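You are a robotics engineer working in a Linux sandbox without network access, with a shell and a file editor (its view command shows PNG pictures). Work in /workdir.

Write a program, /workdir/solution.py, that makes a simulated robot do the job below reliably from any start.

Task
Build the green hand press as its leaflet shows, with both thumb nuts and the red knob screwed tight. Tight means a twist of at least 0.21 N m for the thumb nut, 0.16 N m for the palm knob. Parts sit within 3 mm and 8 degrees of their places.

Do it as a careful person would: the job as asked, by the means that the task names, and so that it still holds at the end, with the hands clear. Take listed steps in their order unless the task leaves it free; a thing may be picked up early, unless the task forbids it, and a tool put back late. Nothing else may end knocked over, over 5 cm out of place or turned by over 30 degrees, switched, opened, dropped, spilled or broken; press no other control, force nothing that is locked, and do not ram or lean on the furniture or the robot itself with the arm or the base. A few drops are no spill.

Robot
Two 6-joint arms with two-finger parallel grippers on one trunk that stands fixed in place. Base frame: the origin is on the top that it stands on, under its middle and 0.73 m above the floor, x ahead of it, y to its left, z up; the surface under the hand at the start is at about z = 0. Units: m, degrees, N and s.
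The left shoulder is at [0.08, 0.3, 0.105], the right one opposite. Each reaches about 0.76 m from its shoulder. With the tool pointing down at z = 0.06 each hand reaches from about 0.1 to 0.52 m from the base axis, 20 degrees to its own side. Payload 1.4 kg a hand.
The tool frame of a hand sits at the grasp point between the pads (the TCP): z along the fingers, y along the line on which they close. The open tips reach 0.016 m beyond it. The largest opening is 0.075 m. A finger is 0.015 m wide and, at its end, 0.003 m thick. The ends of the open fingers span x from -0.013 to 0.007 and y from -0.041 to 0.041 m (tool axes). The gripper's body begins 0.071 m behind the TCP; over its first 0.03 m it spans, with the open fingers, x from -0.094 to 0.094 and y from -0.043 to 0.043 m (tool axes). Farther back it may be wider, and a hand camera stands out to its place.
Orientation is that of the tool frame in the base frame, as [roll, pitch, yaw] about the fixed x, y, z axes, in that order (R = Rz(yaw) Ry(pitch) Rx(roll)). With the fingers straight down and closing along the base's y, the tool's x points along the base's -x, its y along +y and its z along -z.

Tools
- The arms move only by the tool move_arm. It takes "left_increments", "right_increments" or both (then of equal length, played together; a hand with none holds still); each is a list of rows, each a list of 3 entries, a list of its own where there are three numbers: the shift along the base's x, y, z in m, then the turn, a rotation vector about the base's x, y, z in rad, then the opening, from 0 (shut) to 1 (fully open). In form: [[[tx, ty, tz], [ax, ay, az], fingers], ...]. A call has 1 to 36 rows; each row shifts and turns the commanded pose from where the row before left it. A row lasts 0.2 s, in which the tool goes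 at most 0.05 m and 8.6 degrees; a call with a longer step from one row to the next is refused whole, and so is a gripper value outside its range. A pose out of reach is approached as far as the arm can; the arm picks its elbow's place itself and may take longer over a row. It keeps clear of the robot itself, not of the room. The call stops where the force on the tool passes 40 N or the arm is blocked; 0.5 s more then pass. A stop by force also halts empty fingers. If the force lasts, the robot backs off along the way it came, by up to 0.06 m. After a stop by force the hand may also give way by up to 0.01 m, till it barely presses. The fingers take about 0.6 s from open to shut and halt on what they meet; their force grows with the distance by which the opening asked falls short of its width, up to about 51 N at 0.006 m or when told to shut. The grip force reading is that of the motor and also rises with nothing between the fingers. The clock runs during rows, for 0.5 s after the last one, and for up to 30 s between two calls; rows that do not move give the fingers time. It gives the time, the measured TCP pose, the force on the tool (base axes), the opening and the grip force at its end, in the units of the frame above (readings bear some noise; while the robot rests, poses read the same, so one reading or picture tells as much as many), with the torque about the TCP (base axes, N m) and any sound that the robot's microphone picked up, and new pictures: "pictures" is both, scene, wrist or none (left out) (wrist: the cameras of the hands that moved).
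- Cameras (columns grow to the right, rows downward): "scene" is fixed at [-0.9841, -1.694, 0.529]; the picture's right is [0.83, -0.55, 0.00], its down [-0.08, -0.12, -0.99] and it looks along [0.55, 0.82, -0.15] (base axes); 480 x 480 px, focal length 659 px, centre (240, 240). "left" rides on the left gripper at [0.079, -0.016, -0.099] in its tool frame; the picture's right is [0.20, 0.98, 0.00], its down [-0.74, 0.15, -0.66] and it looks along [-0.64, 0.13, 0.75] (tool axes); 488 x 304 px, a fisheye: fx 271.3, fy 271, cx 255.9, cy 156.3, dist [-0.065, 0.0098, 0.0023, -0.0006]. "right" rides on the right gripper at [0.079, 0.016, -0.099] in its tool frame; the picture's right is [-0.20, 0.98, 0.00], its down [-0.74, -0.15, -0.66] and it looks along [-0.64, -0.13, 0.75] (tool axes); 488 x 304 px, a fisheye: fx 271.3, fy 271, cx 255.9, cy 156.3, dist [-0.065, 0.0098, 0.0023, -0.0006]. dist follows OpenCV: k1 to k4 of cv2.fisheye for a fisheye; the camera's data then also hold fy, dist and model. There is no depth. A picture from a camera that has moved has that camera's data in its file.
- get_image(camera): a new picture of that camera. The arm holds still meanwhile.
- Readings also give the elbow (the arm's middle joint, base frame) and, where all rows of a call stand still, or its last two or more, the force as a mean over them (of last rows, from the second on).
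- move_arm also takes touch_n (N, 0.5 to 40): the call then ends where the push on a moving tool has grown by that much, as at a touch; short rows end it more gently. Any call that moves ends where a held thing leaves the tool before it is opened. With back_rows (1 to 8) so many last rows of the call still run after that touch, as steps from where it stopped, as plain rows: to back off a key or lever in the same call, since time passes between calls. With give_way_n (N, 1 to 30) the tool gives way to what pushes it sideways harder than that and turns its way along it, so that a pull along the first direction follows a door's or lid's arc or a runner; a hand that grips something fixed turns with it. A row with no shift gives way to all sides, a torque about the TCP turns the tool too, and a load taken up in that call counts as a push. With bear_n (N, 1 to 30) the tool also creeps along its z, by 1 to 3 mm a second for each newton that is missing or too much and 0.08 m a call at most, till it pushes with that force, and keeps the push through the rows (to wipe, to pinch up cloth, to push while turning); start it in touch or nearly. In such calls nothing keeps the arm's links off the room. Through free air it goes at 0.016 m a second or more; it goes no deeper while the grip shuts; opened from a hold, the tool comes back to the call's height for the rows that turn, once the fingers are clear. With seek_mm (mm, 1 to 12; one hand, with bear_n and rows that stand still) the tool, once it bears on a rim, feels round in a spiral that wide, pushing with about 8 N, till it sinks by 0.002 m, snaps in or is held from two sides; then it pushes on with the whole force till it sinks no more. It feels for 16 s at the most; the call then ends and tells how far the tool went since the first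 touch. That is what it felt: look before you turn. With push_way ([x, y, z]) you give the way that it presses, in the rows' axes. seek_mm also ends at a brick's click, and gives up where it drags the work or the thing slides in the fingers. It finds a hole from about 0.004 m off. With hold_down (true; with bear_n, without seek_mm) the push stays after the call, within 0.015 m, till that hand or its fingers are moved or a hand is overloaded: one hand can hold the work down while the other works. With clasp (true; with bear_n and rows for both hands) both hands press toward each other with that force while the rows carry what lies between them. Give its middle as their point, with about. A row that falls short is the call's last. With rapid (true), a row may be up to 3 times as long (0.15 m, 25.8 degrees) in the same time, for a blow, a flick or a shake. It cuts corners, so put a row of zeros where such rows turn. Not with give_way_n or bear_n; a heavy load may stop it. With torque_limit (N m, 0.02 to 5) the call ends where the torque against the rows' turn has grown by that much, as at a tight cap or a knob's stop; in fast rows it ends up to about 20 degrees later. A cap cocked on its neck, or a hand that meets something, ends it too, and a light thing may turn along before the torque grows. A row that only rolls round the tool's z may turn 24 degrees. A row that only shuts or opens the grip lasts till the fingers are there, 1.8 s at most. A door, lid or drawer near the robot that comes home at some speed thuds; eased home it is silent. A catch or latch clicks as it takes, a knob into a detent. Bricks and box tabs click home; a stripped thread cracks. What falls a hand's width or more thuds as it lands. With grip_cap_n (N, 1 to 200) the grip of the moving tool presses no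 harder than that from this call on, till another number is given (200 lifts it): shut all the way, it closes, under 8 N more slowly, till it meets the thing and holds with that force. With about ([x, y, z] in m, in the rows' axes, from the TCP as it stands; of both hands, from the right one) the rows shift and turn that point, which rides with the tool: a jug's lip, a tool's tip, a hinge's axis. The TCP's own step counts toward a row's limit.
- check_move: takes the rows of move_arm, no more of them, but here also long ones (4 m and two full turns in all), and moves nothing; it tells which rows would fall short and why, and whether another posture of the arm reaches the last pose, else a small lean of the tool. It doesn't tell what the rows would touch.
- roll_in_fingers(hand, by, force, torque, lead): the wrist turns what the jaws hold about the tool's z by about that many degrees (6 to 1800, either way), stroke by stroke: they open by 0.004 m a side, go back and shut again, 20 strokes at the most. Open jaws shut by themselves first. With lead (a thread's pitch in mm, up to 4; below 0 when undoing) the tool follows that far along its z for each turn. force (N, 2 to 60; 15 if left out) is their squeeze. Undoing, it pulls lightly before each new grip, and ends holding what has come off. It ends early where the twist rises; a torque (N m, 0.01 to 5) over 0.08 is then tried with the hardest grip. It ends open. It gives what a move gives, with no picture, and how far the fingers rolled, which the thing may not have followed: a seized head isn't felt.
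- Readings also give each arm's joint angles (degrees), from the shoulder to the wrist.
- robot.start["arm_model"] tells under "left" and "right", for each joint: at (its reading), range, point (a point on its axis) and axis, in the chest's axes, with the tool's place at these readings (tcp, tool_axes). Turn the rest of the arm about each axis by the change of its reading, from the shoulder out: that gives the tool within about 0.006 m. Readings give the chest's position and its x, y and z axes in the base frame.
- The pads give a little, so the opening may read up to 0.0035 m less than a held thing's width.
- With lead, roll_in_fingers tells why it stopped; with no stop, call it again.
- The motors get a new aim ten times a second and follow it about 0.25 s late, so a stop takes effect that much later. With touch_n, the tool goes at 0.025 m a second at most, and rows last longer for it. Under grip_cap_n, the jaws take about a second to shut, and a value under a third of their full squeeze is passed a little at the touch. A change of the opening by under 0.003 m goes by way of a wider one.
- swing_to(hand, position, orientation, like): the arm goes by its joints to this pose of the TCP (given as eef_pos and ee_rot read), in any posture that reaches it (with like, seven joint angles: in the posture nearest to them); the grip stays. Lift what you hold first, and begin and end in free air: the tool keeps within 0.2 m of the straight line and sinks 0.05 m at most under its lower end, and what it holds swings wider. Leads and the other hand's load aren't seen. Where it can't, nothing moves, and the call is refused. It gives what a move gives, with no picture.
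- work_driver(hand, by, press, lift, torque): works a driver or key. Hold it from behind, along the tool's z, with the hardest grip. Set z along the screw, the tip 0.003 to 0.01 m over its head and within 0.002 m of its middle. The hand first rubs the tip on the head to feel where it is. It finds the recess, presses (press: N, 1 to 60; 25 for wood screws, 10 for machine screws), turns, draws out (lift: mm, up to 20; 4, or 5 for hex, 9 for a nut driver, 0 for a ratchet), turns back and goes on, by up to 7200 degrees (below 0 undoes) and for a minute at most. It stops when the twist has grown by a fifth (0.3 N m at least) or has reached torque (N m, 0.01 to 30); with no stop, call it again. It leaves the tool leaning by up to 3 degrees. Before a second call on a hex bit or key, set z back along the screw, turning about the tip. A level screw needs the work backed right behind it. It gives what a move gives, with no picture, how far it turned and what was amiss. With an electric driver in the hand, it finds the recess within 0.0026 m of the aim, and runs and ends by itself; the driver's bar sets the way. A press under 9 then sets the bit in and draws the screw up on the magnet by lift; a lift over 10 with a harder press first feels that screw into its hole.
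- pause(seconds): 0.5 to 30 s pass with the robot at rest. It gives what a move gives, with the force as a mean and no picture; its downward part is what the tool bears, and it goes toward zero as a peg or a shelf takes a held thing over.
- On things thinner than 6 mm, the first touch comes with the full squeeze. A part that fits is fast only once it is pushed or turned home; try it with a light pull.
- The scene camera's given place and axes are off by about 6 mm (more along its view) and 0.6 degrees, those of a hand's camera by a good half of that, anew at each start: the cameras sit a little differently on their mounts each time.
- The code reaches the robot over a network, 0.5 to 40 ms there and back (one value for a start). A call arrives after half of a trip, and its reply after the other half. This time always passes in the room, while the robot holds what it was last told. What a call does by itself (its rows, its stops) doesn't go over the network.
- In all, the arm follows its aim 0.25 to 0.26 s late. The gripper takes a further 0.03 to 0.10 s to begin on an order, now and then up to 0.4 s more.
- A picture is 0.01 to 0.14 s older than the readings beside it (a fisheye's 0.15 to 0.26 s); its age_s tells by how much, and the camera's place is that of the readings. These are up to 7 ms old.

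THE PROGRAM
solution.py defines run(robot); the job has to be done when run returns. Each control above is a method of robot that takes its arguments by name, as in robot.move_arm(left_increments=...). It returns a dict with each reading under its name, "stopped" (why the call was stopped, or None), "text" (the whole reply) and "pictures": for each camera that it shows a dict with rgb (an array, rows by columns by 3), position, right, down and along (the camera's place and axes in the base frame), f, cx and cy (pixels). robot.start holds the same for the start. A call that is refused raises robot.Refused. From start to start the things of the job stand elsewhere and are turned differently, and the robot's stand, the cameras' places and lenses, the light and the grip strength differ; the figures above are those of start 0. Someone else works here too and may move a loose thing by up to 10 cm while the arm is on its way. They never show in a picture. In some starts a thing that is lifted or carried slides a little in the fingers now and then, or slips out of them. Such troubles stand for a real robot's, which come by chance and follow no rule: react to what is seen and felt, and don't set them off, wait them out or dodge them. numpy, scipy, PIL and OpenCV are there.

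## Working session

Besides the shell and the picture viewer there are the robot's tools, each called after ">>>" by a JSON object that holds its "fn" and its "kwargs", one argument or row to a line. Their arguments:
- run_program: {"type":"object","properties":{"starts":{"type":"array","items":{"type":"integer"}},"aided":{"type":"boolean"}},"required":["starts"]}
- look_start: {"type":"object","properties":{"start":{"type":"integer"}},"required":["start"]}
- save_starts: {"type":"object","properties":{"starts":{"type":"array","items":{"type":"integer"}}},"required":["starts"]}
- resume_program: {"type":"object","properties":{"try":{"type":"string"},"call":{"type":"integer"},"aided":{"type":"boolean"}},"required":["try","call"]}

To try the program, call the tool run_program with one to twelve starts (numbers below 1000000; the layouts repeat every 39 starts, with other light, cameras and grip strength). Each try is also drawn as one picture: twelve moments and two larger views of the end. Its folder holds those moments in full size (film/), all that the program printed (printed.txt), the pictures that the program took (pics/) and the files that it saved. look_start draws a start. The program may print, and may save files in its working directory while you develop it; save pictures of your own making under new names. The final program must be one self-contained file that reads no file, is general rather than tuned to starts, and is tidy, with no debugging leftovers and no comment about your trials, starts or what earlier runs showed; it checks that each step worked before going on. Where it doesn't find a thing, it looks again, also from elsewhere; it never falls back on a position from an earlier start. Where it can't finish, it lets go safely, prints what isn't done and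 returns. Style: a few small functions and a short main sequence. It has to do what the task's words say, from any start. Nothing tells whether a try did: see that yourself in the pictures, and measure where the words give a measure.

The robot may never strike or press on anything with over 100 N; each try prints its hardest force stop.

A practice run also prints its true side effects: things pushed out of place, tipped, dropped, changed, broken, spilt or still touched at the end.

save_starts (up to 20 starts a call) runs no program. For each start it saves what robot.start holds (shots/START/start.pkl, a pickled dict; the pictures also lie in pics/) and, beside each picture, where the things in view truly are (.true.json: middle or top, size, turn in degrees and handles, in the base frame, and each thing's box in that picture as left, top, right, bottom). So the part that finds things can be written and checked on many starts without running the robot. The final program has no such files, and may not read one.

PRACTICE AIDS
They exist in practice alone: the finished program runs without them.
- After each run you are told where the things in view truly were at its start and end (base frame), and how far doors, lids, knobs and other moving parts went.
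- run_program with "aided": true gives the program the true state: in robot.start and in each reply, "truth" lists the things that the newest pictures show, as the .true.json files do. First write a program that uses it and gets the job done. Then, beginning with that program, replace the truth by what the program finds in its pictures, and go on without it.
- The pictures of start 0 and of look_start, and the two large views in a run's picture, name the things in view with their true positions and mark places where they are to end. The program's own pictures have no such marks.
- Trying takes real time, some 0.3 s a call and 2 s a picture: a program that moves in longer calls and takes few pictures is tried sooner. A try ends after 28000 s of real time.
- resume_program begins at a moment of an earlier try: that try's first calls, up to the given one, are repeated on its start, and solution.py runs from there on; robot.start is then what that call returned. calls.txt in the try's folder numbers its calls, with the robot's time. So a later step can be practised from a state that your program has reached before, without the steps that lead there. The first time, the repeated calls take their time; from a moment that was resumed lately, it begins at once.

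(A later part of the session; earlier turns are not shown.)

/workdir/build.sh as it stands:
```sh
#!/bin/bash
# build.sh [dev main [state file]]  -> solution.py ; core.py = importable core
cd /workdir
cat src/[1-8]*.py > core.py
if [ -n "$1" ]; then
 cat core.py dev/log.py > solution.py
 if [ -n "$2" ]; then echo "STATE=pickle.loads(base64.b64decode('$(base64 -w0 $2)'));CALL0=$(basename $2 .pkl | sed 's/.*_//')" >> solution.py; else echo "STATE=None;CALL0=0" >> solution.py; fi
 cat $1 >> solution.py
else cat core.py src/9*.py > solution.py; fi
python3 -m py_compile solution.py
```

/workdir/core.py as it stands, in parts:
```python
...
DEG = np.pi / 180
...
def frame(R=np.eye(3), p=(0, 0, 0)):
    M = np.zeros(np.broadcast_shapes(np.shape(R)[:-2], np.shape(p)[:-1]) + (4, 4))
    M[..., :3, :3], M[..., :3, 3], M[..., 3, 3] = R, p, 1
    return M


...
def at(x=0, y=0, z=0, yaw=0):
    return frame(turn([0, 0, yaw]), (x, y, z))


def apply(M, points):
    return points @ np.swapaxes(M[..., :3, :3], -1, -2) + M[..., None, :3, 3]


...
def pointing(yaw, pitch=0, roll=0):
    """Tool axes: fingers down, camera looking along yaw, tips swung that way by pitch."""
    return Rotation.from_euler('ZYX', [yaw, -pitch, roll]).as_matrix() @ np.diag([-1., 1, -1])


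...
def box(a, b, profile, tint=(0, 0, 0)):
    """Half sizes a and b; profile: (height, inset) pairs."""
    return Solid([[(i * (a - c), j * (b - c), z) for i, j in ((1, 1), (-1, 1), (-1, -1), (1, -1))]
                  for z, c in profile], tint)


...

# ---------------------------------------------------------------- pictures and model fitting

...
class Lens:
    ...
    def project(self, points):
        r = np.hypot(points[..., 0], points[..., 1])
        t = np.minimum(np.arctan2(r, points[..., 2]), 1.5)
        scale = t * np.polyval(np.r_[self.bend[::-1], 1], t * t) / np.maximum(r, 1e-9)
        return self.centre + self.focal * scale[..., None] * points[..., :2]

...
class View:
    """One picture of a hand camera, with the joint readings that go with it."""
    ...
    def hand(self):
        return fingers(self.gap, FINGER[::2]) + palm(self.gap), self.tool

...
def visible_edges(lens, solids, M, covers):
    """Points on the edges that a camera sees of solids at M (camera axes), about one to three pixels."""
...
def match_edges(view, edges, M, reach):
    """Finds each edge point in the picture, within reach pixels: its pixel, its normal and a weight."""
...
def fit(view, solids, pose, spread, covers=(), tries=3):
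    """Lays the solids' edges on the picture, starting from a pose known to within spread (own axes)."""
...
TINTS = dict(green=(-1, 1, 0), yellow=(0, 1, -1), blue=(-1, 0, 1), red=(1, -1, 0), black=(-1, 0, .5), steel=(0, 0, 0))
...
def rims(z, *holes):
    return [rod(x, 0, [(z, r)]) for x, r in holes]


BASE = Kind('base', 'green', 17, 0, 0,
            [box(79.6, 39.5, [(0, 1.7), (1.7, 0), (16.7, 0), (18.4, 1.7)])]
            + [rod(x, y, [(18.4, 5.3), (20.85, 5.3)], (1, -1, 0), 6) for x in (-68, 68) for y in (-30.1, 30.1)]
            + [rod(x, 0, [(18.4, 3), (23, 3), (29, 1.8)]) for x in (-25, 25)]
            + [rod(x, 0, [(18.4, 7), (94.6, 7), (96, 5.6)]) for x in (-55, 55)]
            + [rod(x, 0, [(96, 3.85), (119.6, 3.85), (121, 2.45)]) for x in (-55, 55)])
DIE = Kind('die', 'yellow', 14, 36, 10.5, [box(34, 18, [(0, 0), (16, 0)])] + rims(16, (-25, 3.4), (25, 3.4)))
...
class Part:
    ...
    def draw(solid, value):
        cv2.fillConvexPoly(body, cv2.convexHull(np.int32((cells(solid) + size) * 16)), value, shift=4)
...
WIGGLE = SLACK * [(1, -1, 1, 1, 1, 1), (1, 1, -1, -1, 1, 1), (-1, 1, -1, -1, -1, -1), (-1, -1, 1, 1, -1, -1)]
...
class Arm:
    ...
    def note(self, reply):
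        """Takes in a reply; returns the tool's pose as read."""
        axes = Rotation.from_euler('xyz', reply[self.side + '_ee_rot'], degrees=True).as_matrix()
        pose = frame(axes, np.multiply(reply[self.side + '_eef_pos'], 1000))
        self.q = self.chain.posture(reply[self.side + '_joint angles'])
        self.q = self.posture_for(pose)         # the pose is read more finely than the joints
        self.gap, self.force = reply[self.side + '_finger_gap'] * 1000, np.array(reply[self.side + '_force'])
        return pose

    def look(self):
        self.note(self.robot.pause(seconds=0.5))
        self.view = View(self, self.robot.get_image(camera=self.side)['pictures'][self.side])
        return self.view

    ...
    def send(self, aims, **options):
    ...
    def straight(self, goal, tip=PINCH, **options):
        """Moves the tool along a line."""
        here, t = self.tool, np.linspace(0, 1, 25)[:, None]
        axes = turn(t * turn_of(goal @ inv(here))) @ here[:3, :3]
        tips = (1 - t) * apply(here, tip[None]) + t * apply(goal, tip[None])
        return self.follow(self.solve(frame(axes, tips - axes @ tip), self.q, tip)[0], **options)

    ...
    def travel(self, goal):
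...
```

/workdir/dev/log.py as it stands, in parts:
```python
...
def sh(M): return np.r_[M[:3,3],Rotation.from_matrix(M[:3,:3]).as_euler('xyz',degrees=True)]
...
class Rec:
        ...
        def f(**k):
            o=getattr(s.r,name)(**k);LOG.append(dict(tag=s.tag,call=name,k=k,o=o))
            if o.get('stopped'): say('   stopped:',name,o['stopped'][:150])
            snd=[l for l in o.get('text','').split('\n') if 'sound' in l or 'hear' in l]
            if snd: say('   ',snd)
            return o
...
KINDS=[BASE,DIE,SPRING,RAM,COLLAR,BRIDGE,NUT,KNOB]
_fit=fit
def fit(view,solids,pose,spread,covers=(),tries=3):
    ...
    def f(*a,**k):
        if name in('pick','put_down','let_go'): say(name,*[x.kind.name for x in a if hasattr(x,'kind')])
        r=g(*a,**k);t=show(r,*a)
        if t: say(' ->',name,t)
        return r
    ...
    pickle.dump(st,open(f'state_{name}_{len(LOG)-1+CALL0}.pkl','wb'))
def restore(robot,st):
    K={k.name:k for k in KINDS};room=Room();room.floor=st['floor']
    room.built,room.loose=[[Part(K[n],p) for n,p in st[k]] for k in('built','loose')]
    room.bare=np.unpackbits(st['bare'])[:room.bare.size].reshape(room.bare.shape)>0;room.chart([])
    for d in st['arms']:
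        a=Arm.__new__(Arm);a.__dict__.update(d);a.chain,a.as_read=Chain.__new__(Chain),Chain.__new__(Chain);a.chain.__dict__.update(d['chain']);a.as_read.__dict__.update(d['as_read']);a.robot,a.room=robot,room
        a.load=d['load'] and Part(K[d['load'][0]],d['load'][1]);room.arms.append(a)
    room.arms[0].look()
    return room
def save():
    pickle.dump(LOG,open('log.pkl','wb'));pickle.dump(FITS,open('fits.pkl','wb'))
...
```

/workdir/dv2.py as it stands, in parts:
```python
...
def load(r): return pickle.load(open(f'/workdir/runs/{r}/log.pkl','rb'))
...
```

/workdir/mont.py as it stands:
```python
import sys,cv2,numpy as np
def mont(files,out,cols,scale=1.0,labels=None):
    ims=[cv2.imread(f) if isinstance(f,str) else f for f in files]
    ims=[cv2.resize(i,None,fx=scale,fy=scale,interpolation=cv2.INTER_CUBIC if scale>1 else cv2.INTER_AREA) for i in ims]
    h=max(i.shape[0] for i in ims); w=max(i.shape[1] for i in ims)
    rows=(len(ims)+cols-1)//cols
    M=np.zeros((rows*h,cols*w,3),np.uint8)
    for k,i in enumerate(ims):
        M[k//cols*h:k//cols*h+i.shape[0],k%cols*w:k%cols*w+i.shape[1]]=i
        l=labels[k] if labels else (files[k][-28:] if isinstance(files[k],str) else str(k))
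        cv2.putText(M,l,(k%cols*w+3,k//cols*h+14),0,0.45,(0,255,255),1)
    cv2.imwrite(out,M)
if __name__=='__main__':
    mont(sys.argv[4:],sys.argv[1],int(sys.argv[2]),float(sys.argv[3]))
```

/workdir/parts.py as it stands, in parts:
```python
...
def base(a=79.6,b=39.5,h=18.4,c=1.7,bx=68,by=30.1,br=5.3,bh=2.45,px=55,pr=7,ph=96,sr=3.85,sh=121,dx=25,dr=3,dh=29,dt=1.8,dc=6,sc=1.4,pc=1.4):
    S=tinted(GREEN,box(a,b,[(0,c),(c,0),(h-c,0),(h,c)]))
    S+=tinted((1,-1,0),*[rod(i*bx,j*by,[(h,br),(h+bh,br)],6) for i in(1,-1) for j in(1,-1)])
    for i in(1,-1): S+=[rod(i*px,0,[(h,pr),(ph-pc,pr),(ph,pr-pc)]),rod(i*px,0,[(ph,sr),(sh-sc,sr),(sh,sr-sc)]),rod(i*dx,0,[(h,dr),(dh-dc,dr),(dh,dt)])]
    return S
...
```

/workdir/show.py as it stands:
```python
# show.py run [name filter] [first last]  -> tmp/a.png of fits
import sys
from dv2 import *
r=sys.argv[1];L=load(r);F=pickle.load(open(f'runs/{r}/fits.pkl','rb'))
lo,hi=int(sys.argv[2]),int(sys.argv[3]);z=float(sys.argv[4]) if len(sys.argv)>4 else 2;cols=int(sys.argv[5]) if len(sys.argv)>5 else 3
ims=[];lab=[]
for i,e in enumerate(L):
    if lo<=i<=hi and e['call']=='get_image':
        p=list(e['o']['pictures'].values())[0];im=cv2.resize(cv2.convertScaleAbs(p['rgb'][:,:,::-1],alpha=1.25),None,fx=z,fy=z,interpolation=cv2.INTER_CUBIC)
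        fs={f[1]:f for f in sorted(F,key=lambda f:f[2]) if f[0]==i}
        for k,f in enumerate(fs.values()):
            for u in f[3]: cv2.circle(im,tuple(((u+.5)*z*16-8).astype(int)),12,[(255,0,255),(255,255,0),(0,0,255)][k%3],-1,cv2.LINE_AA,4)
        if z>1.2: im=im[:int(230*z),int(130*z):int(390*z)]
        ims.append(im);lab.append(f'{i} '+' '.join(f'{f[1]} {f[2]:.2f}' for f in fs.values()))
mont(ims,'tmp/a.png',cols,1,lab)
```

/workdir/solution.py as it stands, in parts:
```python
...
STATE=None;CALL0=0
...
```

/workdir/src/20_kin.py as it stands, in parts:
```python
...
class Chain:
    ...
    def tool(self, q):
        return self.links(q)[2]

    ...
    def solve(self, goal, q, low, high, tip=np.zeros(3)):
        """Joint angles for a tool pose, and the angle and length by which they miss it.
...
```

View /workdir/tmp/a.png

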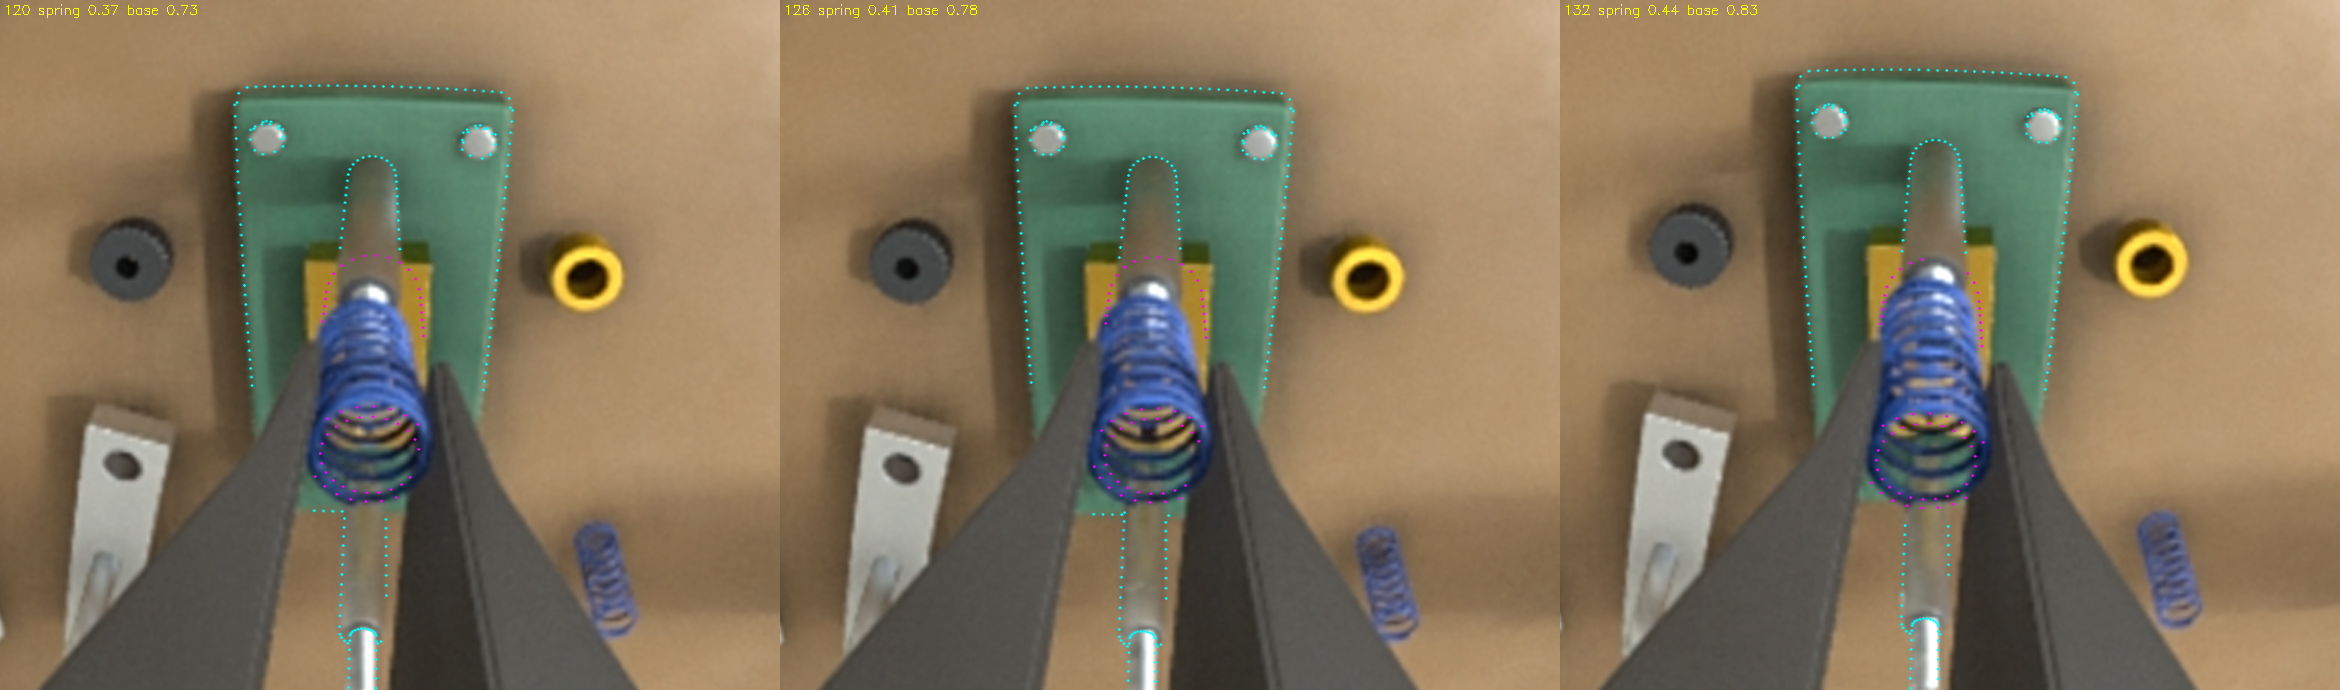

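```bash
cd /workdir; python3 show.py 015_start3 90 115 3 3; python3 - <<'E'
from dv2 import *
L=load('015_start3')
for i,e in enumerate(L):
    t=e['o'].get('truth')
    if t and i>50:
        t=t['things'] if isinstance(t,dict) else t
        print(i,[(x['name'][-6:],np.array(x['centre'])*1000,x.get('turn')) for x in t if x['name'] in('brass die','return spring') and (x['centre'][2]>.026 or x['name']=='brass die')])
print(t[0])
E
```

```text
51 [('ss die', array([411., 416.,   8.]), None)]
52 [('ss die', array([411., 416.,   8.]), None)]
53 [('ss die', array([411., 416.,   8.]), None)]
54 [('ss die', array([411., 416.,   8.]), None)]
55 [('ss die', array([411., 416.,   8.]), None)]
56 [('ss die', array([411., 416.,   8.]), None)]
57 [('ss die', array([411., 416.,   8.]), None)]
58 [('ss die', array([411., 416.,   8.]), None)]
59 [('ss die', array([411., 416.,   8.]), None)]
60 [('ss die', array([411., 417.,   8.]), None)]
61 [('ss die', array([408., 417.,  47.]), None)]
62 [('ss die', array([395., 414.,  78.]), None)]
63 [('ss die', array([342., 209., 155.]), None)]
64 [('ss die', array([350., 195., 132.]), None)]
65 [('ss die', array([349., 194., 132.]), None)]
66 [('ss die', array([349., 194., 132.]), None)]
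67 [('ss die', array([348., 193.,  41.]), None)]
68 [('ss die', array([346., 192.,  41.]), None)]
69 [('ss die', array([347., 191.,  41.]), None)]
70 [('ss die', array([346., 191.,  41.]), None)]
71 [('ss die', array([347., 191.,  41.]), None)]
72 [('ss die', array([347., 191.,  41.]), None)]
73 [('ss die', array([348., 189.,  42.]), None)]
74 [('ss die', array([347., 191.,  42.]), None)]
75 [('ss die', array([348., 191.,  42.]), None)]
76 [('ss die', array([348., 191.,  42.]), None)]
77 [('ss die', array([350., 191.,  37.]), None)]
78 [('ss die', array([347., 191.,  41.]), None)]
79 [('ss die', array([347., 191.,  41.]), None)]
80 [('ss die', array([347., 191.,  41.]), None)]
81 [('ss die', array([348., 191.,  41.]), None)]
82 [('ss die', array([347., 190.,  41.]), None)]
83 [('ss die', array([348., 191.,  42.]), None)]
84 [('ss die', array([347., 191.,  43.]), None)]
85 [('ss die', array([347., 191.,  43.]), None)]
86 [('ss die', array([347., 191.,  43.]), None)]
87 [('ss die', array([348., 189.,  34.]), None)]
88 [('ss die', array([348., 188.,  26.]), None)]
89 [('ss die', array([348., 188.,  26.]), None)]
90 [('ss die', array([348., 188.,  26.]), None)]
91 [('ss die', array([348., 188.,  26.]), None)]
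92 [('ss die', array([348., 188.,  26.]), None)]
93 [('ss die', array([348., 188.,  26.]), None)]
94 [('ss die', array([348., 188.,  26.]), None)]
95 [('ss die', array([348., 188.,  26.]), None)]
96 [('ss die', array([348., 188.,  26.]), None)]
97 [('ss die', array([348., 188.,  26.]), None)]
98 [('ss die', array([348., 188.,  26.]), None)]
99 [('ss die', array([348., 188.,  26.]), None)]
100 [('ss die', array([348., 188.,  26.]), None)]
101 [('ss die', array([348., 188.,  26.]), None)]
102 [('ss die', array([348., 188.,  26.]), None), ('spring', array([259., 424.,  72.]), None)]
103 [('ss die', array([348., 188.,  26.]), None), ('spring', array([277., 430., 155.]), None)]
104 [('ss die', array([348., 188.,  26.]), None), ('spring', array([340., 158., 163.]), None)]
105 [('ss die', array([348., 188.,  26.]), None), ('spring', array([352., 135., 160.]), None)]
106 [('ss die', array([348., 188.,  26.]), None), ('spring', array([352., 135., 160.]), None)]
107 [('ss die', array([348., 188.,  26.]), None), ('spring', array([352., 135., 160.]), None)]
108 [('ss die', array([348., 188.,  26.]), None), ('spring', array([350., 132., 152.]), None)]
109 [('ss die', array([348., 188.,  26.]), None), ('spring', array([348., 132., 152.]), None)]
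110 [('ss die', array([348., 188.,  26.]), None), ('spring', array([348., 132., 152.]), None)]
111 [('ss die', array([348., 188.,  26.]), None), ('spring', array([348., 132., 152.]), None)]
112 [('ss die', array([348., 188.,  26.]), None), ('spring', array([352., 130., 146.]), None)]
113 [('ss die', array([348., 188.,  26.]), None), ('spring', array([352., 130., 146.]), None)]
114 [('ss die', array([348., 188.,  26.]), None), ('spring', array([352., 130., 146.]), None)]
115 [('ss die', array([348., 188.,  26.]), None), ('spring', array([351., 129., 145.]), None)]
116 [('ss die', array([348., 188.,  26.]), None), ('spring', array([349., 131., 122.]), None)]
117 [('ss die', array([348., 188.,  26.]), None), ('spring', array([348., 132., 126.]), None)]
118 [('ss die', array([348., 188.,  26.]), None), ('spring', array([348., 132., 129.]), None)]
119 [('ss die', array([348., 188.,  26.]), None), ('spring', array([348., 132., 129.]), None)]
120 [('ss die', array([348., 188.,  26.]), None), ('spring', array([348., 132., 129.]), None)]
121 [('ss die', array([348., 188.,  26.]), None), ('spring', array([348., 132., 129.]), None)]
122 [('ss die', array([348., 188.,  26.]), None), ('spring', array([348., 132., 129.]), None)]
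123 [('ss die', array([348., 188.,  26.]), None), ('spring', array([348., 132., 129.]), None)]
124 [('ss die', array([348., 188.,  26.]), None), ('spring', array([348., 133., 128.]), None)]
125 [('ss die', array([348., 188.,  26.]), None), ('spring', array([348., 133., 128.]), None)]
126 [('ss die', array([348., 188.,  26.]), None), ('spring', array([348., 133., 128.]), None)]
127 [('ss die', array([348., 188.,  26.]), None), ('spring', array([349., 133., 129.]), None)]
128 [('ss die', array([348., 188.,  26.]), None), ('spring', array([349., 134., 129.]), None)]
129 [('ss die', array([348., 188.,  26.]), None), ('spring', array([349., 134., 128.]), None)]
130 [('ss die', array([348., 188.,  26.]), None), ('spring', array([349., 135., 128.]), None)]
131 [('ss die', array([348., 188.,  26.]), None), ('spring', array([349., 135., 128.]), None)]
132 [('ss die', array([348., 188.,  26.]), None), ('spring', array([349., 135., 128.]), None)]
133 [('ss die', array([348., 188.,  26.]), None), ('spring', array([349., 135., 121.]), None)]
134 [('ss die', array([348., 188.,  26.]), None), ('spring', array([348., 135., 121.]), None)]
{'name': 'brass die', 'centre': [0.348, 0.188, 0.026], 'size': [0.068, 0.036, 0.016], 'yaw': 91.0, 'tilt': 0, 'foot_top_z': [0.018, 0.034]}
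```

View /workdir/tmp/a.png

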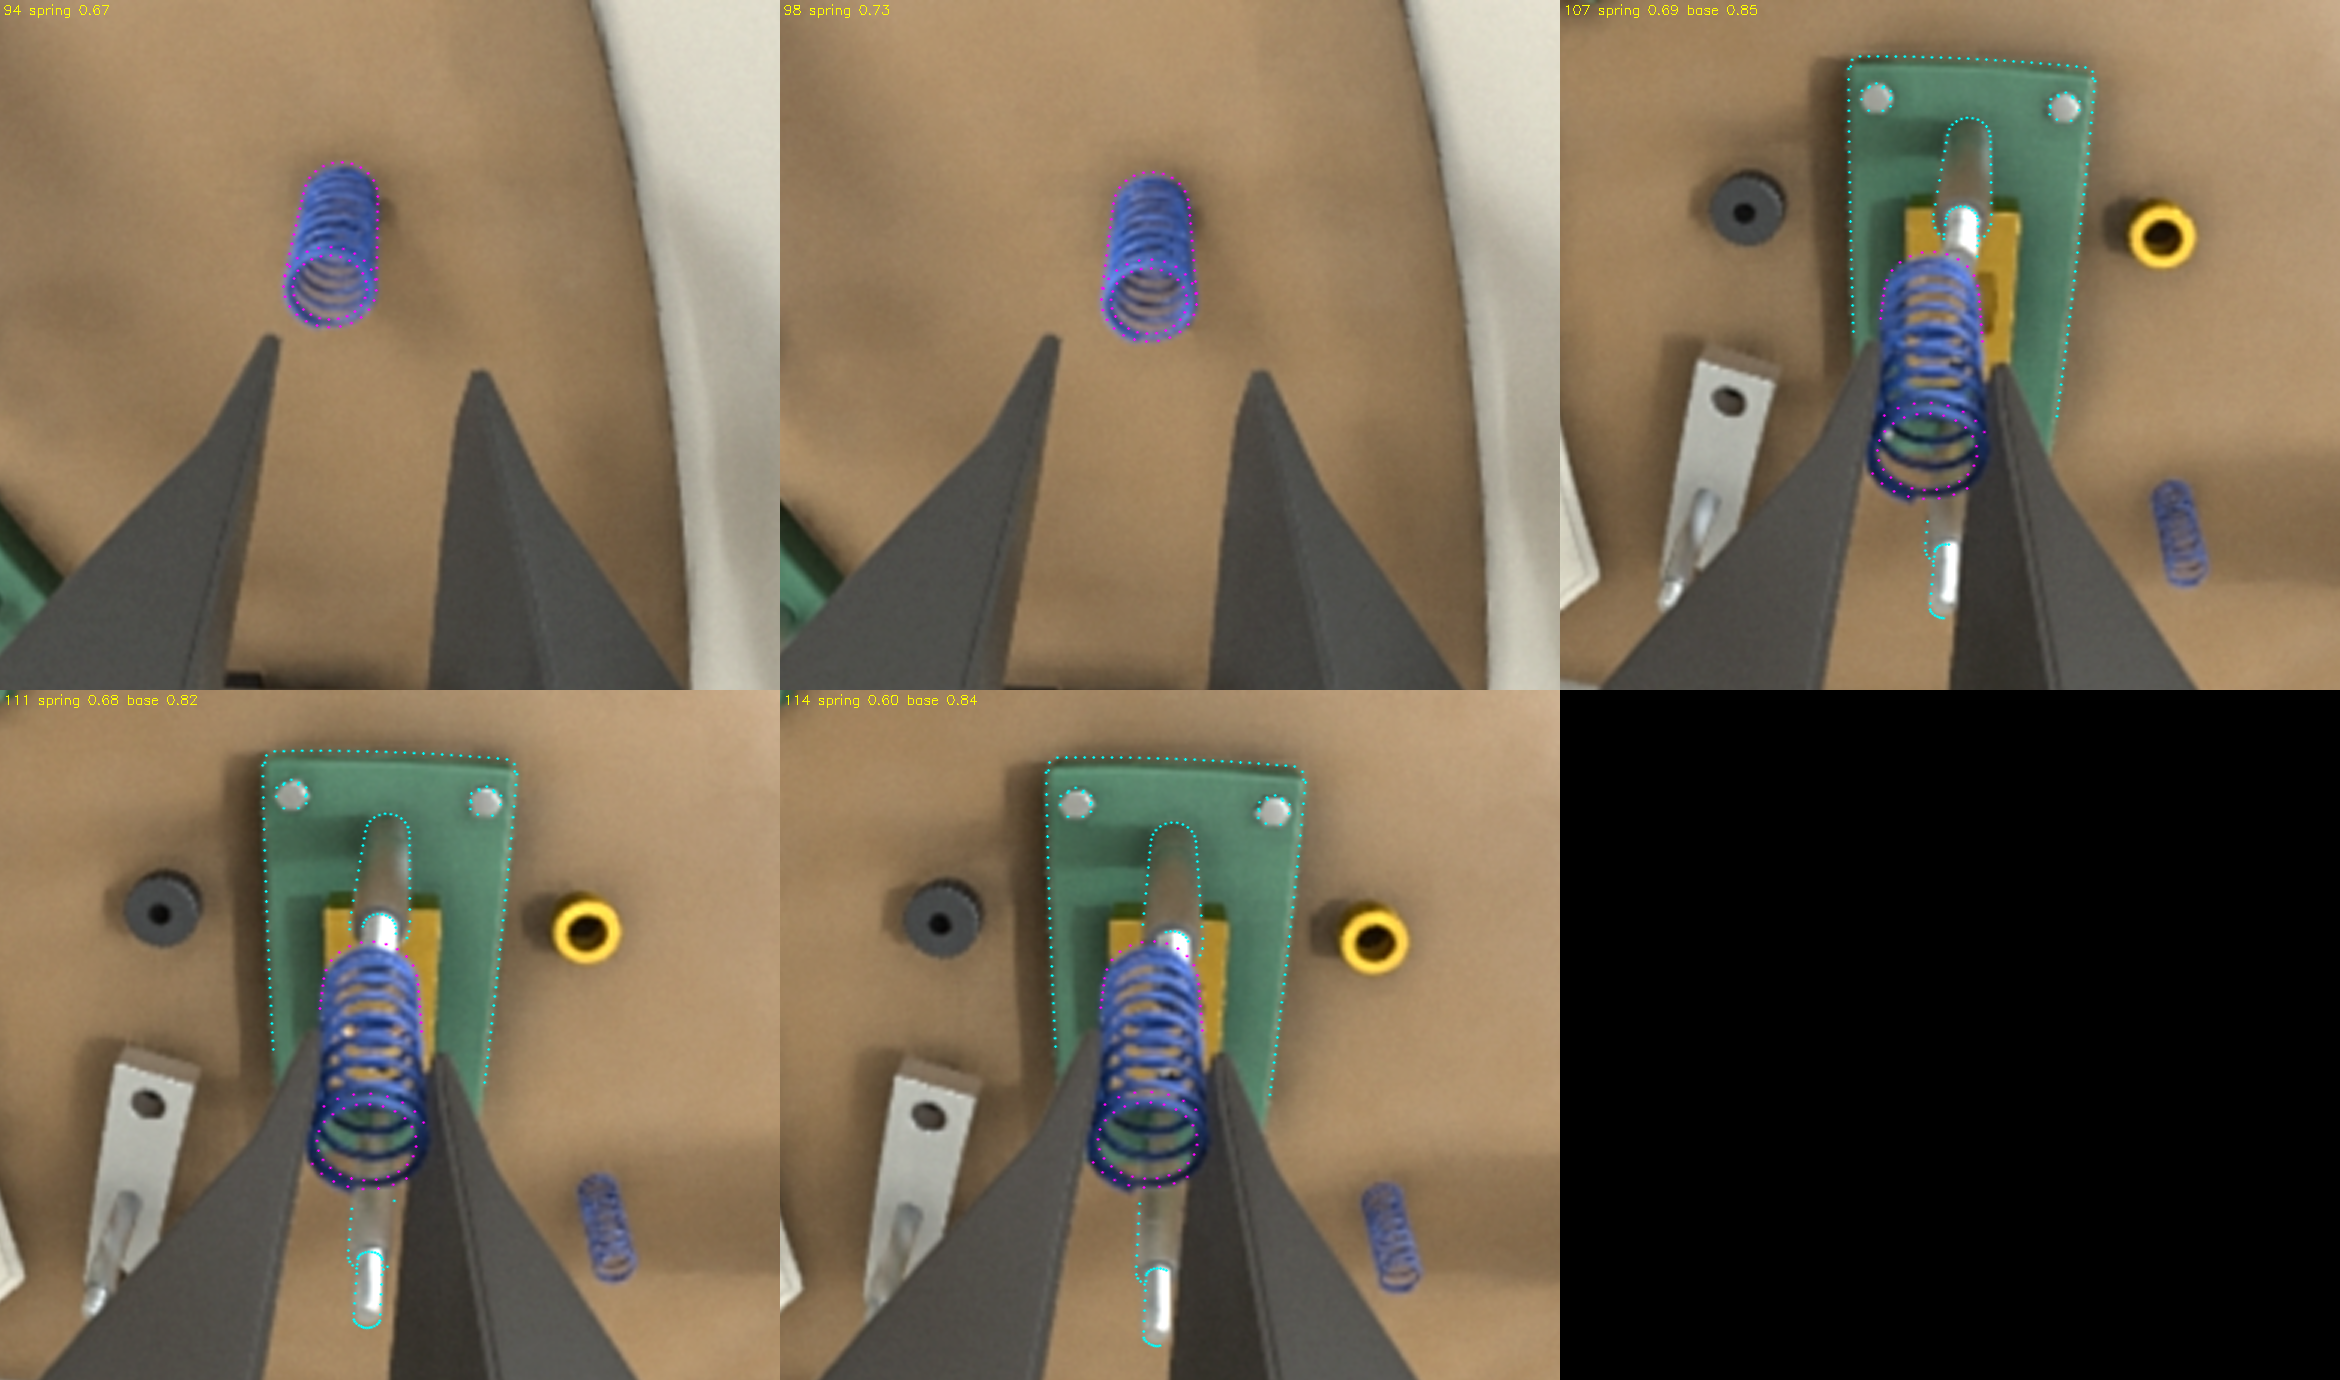

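```bash
cd /workdir; export OMP_NUM_THREADS=1; sed -n '/-> calibrate/,+6p' runs/015_start3/dev.txt | tail -7; cat >> dv2.py <<'E'
import base64,os
def state(run,k=0):
    """room from a checkpoint (offline)"""
    src=open('/workdir/dev/log.py').read();g=dict(vars(core));
    exec(src[src.index('KINDS='):src.index('_fit=fit')]+src[src.index('def restore'):src.index('def save')].replace('room.arms[0].look()',''),g)
    return g['restore'](None,pickle.load(open(glob.glob(f'/workdir/runs/{run}/state_{k}_*.pkl')[0],'rb')))
def view_at(L,i,arm):
    for e in L[:i+1]:
        if arm.side+'_eef_pos' in e['o']: arm.note(e['o'])
    return core.View(arm,L[i]['o']['pictures'][arm.side])
def things(e):
    t=e['o'].get('truth') or []
    return t['things'] if isinstance(t,dict) else t
E
cat > t2.py <<'E'
from dv2 import *
from core import *
r='015_start3';L=load(r);room=state(r);arm=room.arms[0];base=room.built[0];print(sh(base.pose),sh(inv(arm.given_mount)@arm.mount))
ims=[]
for i in(66,76,107):
    v=view_at(L,i,arm);t=[x for x in things(L[i]) if x['name']=='brass die'][0]
    P=at(*np.array(t['centre'])*1000-[0,0,8],t['yaw']*DEG)
    b=fit(v,BASE.solids,base.pose,[4,4,3,.008,.008,.01],[v.hand,(DIE.solids,P)])
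    d=fit(v,DIE.solids,P,[3,3,3,.03,.03,.03],[v.hand,(BASE.solids,b.pose)])
    print(i,'truth',sh(P),'die',sh(d.pose),d.quality,'base',sh(b.pose),'rel',sh(inv(b.pose)@d.pose))
    im=draw(b,BASE.solids,[v.hand,(DIE.solids,P)],z=5,crop=False);e=visible_edges(v.lens,DIE.solids,d.M,[(v.hand[0],inv(v.pose)@v.tool,1.5)])
    for p in v.lens.project(apply(d.M,e[0])): cv2.circle(im,tuple(((p+.5)*5*16-8).astype(int)),20,(0,0,255),-1,cv2.LINE_AA,4)
    ims.append(im[:1450,800:1700])
mont(ims,'tmp/a.png',3,.8)
E
python3 t2.py
```

```text
[34]  -> calibrate [-0.    0.41 -0.38 -1.39 -1.01  5.93] [350.49 188.63   0.     0.     0.    89.86]
[[-2.76  0.17  0.82  0.23  0.35 -0.17]
 [ 1.15 -0.77  1.48 -4.39  1.15  0.2 ]
 [-0.31  1.37 -0.69  0.09  0.23  0.08]
 [-0.8  -1.68  0.79 -0.11 -0.03 -0.12]
 [ 1.61  0.56 -0.45  0.11 -0.12 -0.59]
 [-0.2   0.05 -0.04 -0.    0.15  0.05]]
[350.49 188.63   0.     0.     0.    89.86] [ 1.4  -1.48  8.78 -0.08 -0.25  0.23]
66 truth [349. 194. 124.   0.   0.  91.] die [351.14 193.56 122.8   -0.26  -0.35  90.47] 0.9128793374245386 base [348.97 189.02   0.27   0.18   0.21  89.59] rel [  4.11  -1.75 122.56  -0.44  -0.56   0.89]
76 truth [348. 191.  34.   0.   0.  90.] die [348.69 190.03  32.11  -0.56   0.38  90.12] 0.9338312626288867 base [348.88 188.94   0.16  -0.08   0.45  89.74] rel [ 0.84  0.15 31.95 -0.49 -0.08  0.38]
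107 truth [348. 188.  18.   0.   0.  91.] die [350.3  186.55  18.94   0.16  -0.53  90.58] 0.7843302430771811 base [350.11 186.8    0.88   0.07  -0.11  89.57] rel [-0.22 -0.17 18.06  0.09 -0.42  1.01]
```

View /workdir/tmp/a.png

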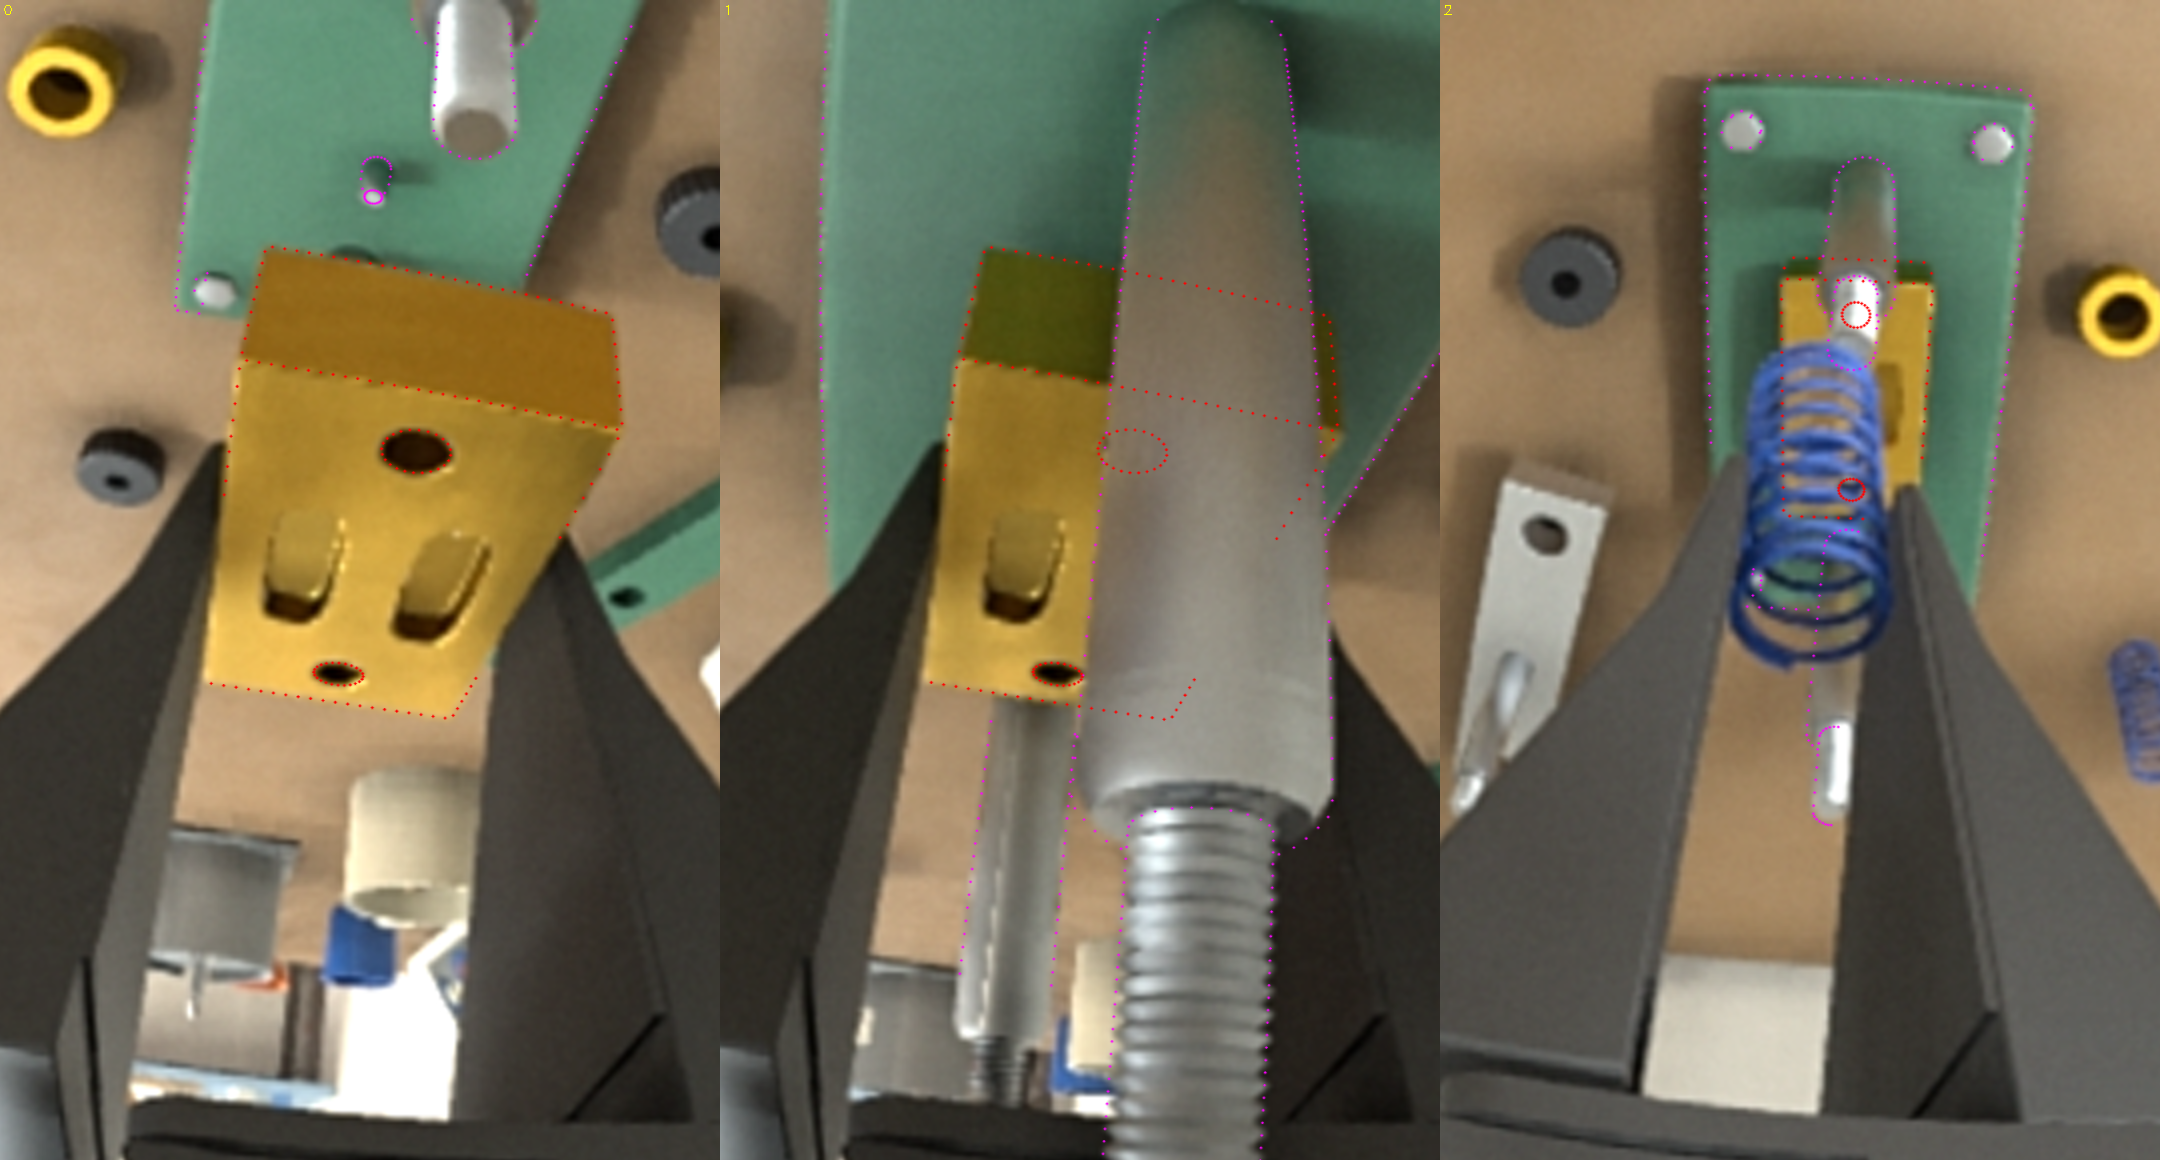

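```bash
cd /workdir; export OMP_NUM_THREADS=1; cat > t3.py <<'E'
from dv2 import *
from core import *
r='015_start3';L=load(r);room=state(r);arm=room.arms[0];base=room.built[0]
def rms(v,solids,f,covers):
    e=visible_edges(v.lens,solids,f.M,[(o,inv(v.pose)@N,1.5) for o,N in covers]);t,a,w=match_edges(v,e,f.M,2)
    m=((v.lens.project(apply(f.M,e[0]))-t)*a).sum(1);return np.average(np.minimum(abs(m),1),weights=w)
for fs in(.97,.985,1,1.015,1.03):
  out=[]
  for i in(54,66,76,86,107):
    v=view_at(L,i,arm);v.lens.focal=v.lens.focal*fs;t=[x for x in things(L[i]) if x['name']=='brass die'][0]
    P=at(*np.array(t['centre'])*1000-[0,0,8],t['yaw']*DEG)
    if i>54:
        b=fit(v,BASE.solids,base.pose,[9,9,9,.03,.03,.03],[v.hand,(DIE.solids,P)]);out+=[rms(v,BASE.solids,b,[v.hand,(DIE.solids,P)])]
    if i<70:
        d=fit(v,DIE.solids,P,[5,5,5,.03,.03,.03],[v.hand]);out+=[rms(v,DIE.solids,d,[v.hand])]
  print(fs,np.round(out,3).tolist())
for c in(0,.3,.6,.9):
  S=[box(34,18,[(0,c),(c+1e-3,0),(16-c-1e-3,0),(16,c)],TINTS['yellow'])]+rims(16,(-25,3.4),(25,3.4));S2=[box(34-c/2,18-c/2,[(0,0),(16,0)],TINTS['yellow'])]+rims(16,(-25,3.4),(25,3.4))
  for s in(S,S2):
   out=[]
   for i in(54,66):
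    v=view_at(L,i,arm);t=[x for x in things(L[i]) if x['name']=='brass die'][0];P=at(*np.array(t['centre'])*1000-[0,0,8],t['yaw']*DEG)
    d=fit(v,s,P,[5,5,5,.03,.03,.03],[v.hand]);out+=[rms(v,s,d,[v.hand]),*(d.pose-P)[:3,3]]
   print(c,np.round(out,2).tolist())
v=view_at(L,54,arm);a=cv2.resize(v.rgb[20:150,190:330,::-1],None,fx=7,fy=7,interpolation=cv2.INTER_CUBIC);v=view_at(L,66,arm);b=cv2.resize(v.rgb[50:190,200:330,::-1],None,fx=7,fy=7,interpolation=cv2.INTER_CUBIC)
mont([a,b],'tmp/a.png',2,1)
E
python3 t3.py
```

```text
0.97 [0.206, 0.258, 0.277, 0.42, 0.435, 0.388]
0.985 [0.221, 0.262, 0.299, 0.365, 0.354, 0.367]
1 [0.236, 0.295, 0.314, 0.347, 0.306, 0.355]
1.015 [0.254, 0.322, 0.338, 0.388, 0.473, 0.364]
1.03 [0.277, 0.322, 0.357, 0.474, 0.491, 0.369]
0 [0.24, 1.15, 4.63, -3.17, 0.32, 2.15, -0.34, -1.13]
0 [0.24, 1.15, 4.63, -3.16, 0.31, 2.16, -0.41, -1.17]
0.3 [0.19, 0.96, 4.59, -2.85, 0.23, 1.97, 0.27, -0.67]
0.3 [0.26, 0.37, 4.36, -2.33, 0.35, 2.27, -0.24, -1.07]
0.6 [0.22, 0.53, 4.49, -2.33, 0.28, 1.97, 0.68, -0.4]
0.6 [0.22, -0.53, 4.0, -1.12, 0.35, 1.85, 1.43, 0.17]
0.9 [0.26, 0.2, 4.42, -1.93, 0.35, 1.95, 1.46, 0.13]
0.9 [0.22, -1.19, 3.73, -0.37, 0.37, 1.87, 1.8, 0.41]
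```

View /workdir/tmp/a.png

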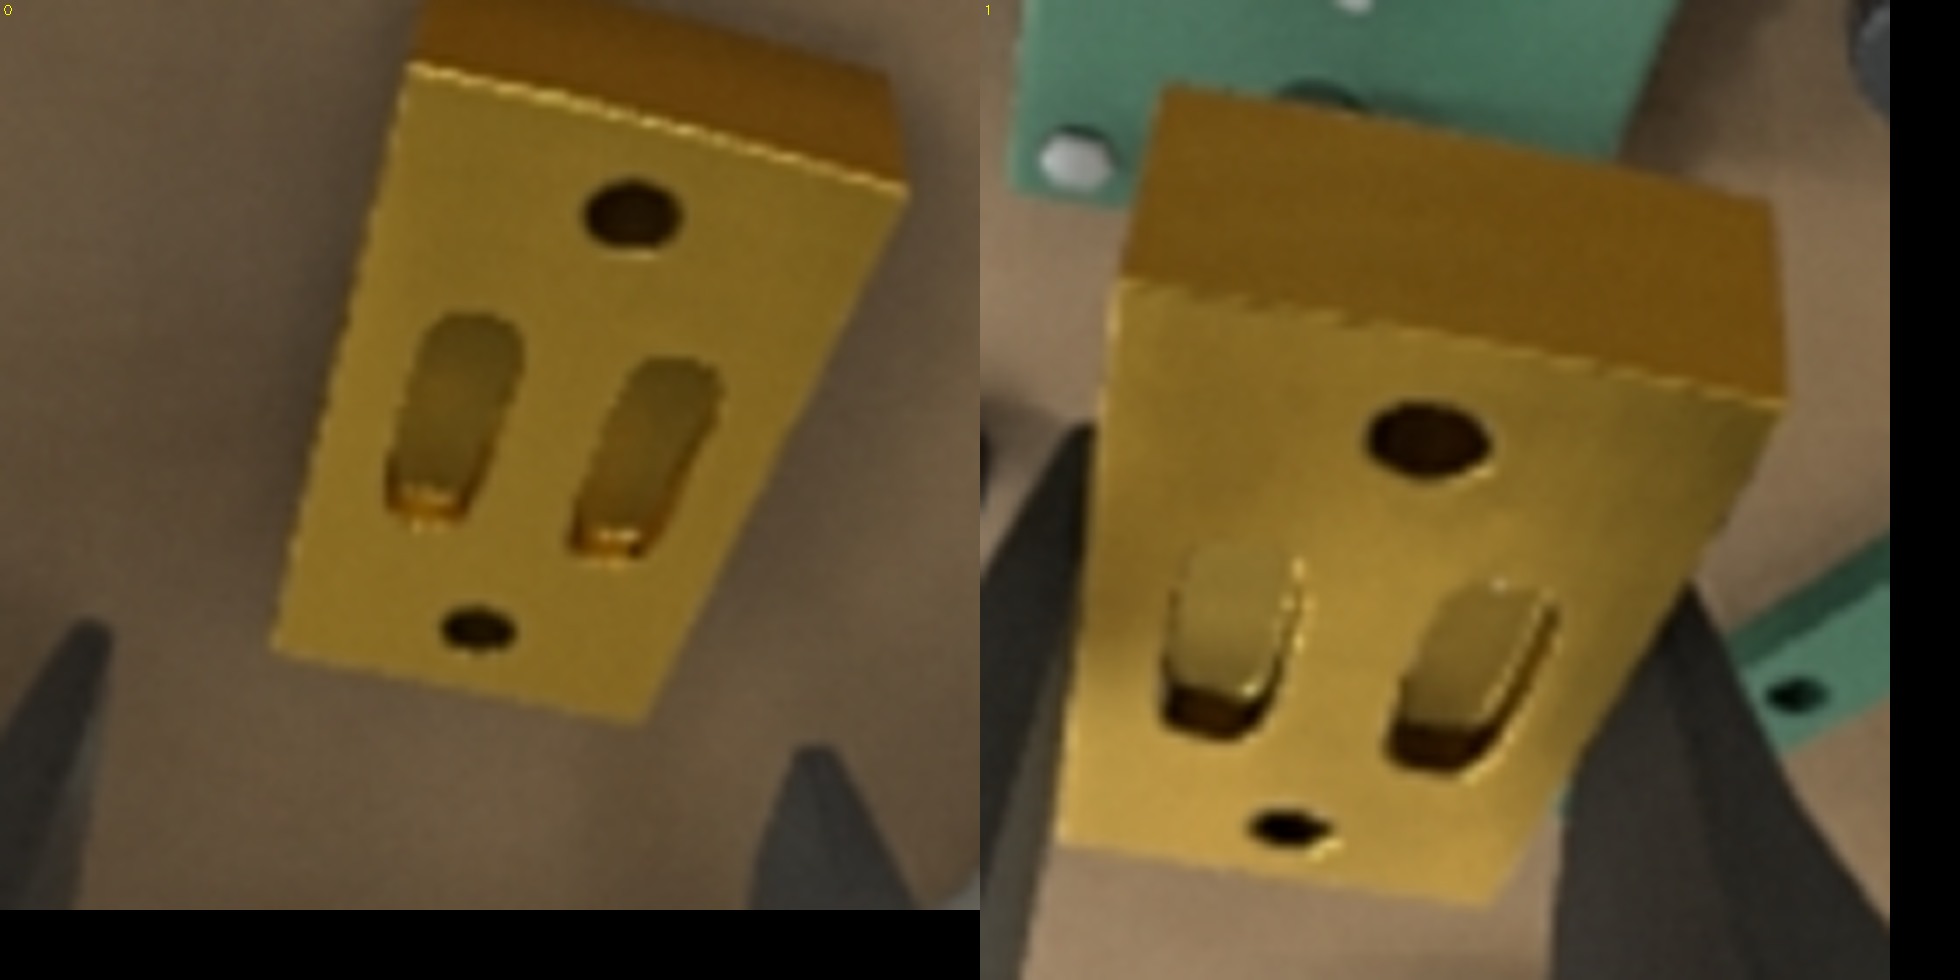

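```bash
cd /workdir; cat > dev/sid.py <<'E'

def run(robot):
    global VERBOSE;VERBOSE=False
    robot=Rec(robot);room=restore(robot,STATE);a=room.arms[0];rng=np.random.default_rng(1)
    P=frame(pointing(70*DEG,15*DEG),[340,230,160]);a.travel(a.solve(P)[0]);tip=np.array([0,0,25.])
    try:
        for w in(0,.5,.8,1.1):
            E=[];S=[]
            for t in range(8):
                G=at(*rng.normal(0,2,3))@P;a.straight(G,tip,wiggle=1.4);t0=apply(a.tool,tip[None])[0];S.append(t0-apply(G,tip[None])[0])
                qs=np.array([a.solve(at(z=-k*.7)@G,a.q,tip)[0]+w*WIGGLE[k%4] for k in range(1,6+t%4)])
                a.send(a.as_read.tool(qs));E.append(apply(a.tool,tip[None])[0]-t0+[0,0,.7*len(qs)])
            print(w,'settle',np.mean(S,0),np.std(S,0),'drift mean',np.mean(E,0),'sd',np.std(E,0))
    except Exception: traceback.print_exc(limit=-3)
    finally: save()
E
ls runs/015_start3/*.pkl; ./build.sh dev/sid.py runs/015_start3/state_0_49.pkl
```

```text
runs/015_start3/fits.pkl
runs/015_start3/log.pkl
runs/015_start3/state_0_49.pkl
runs/015_start3/state_1_89.pkl
```

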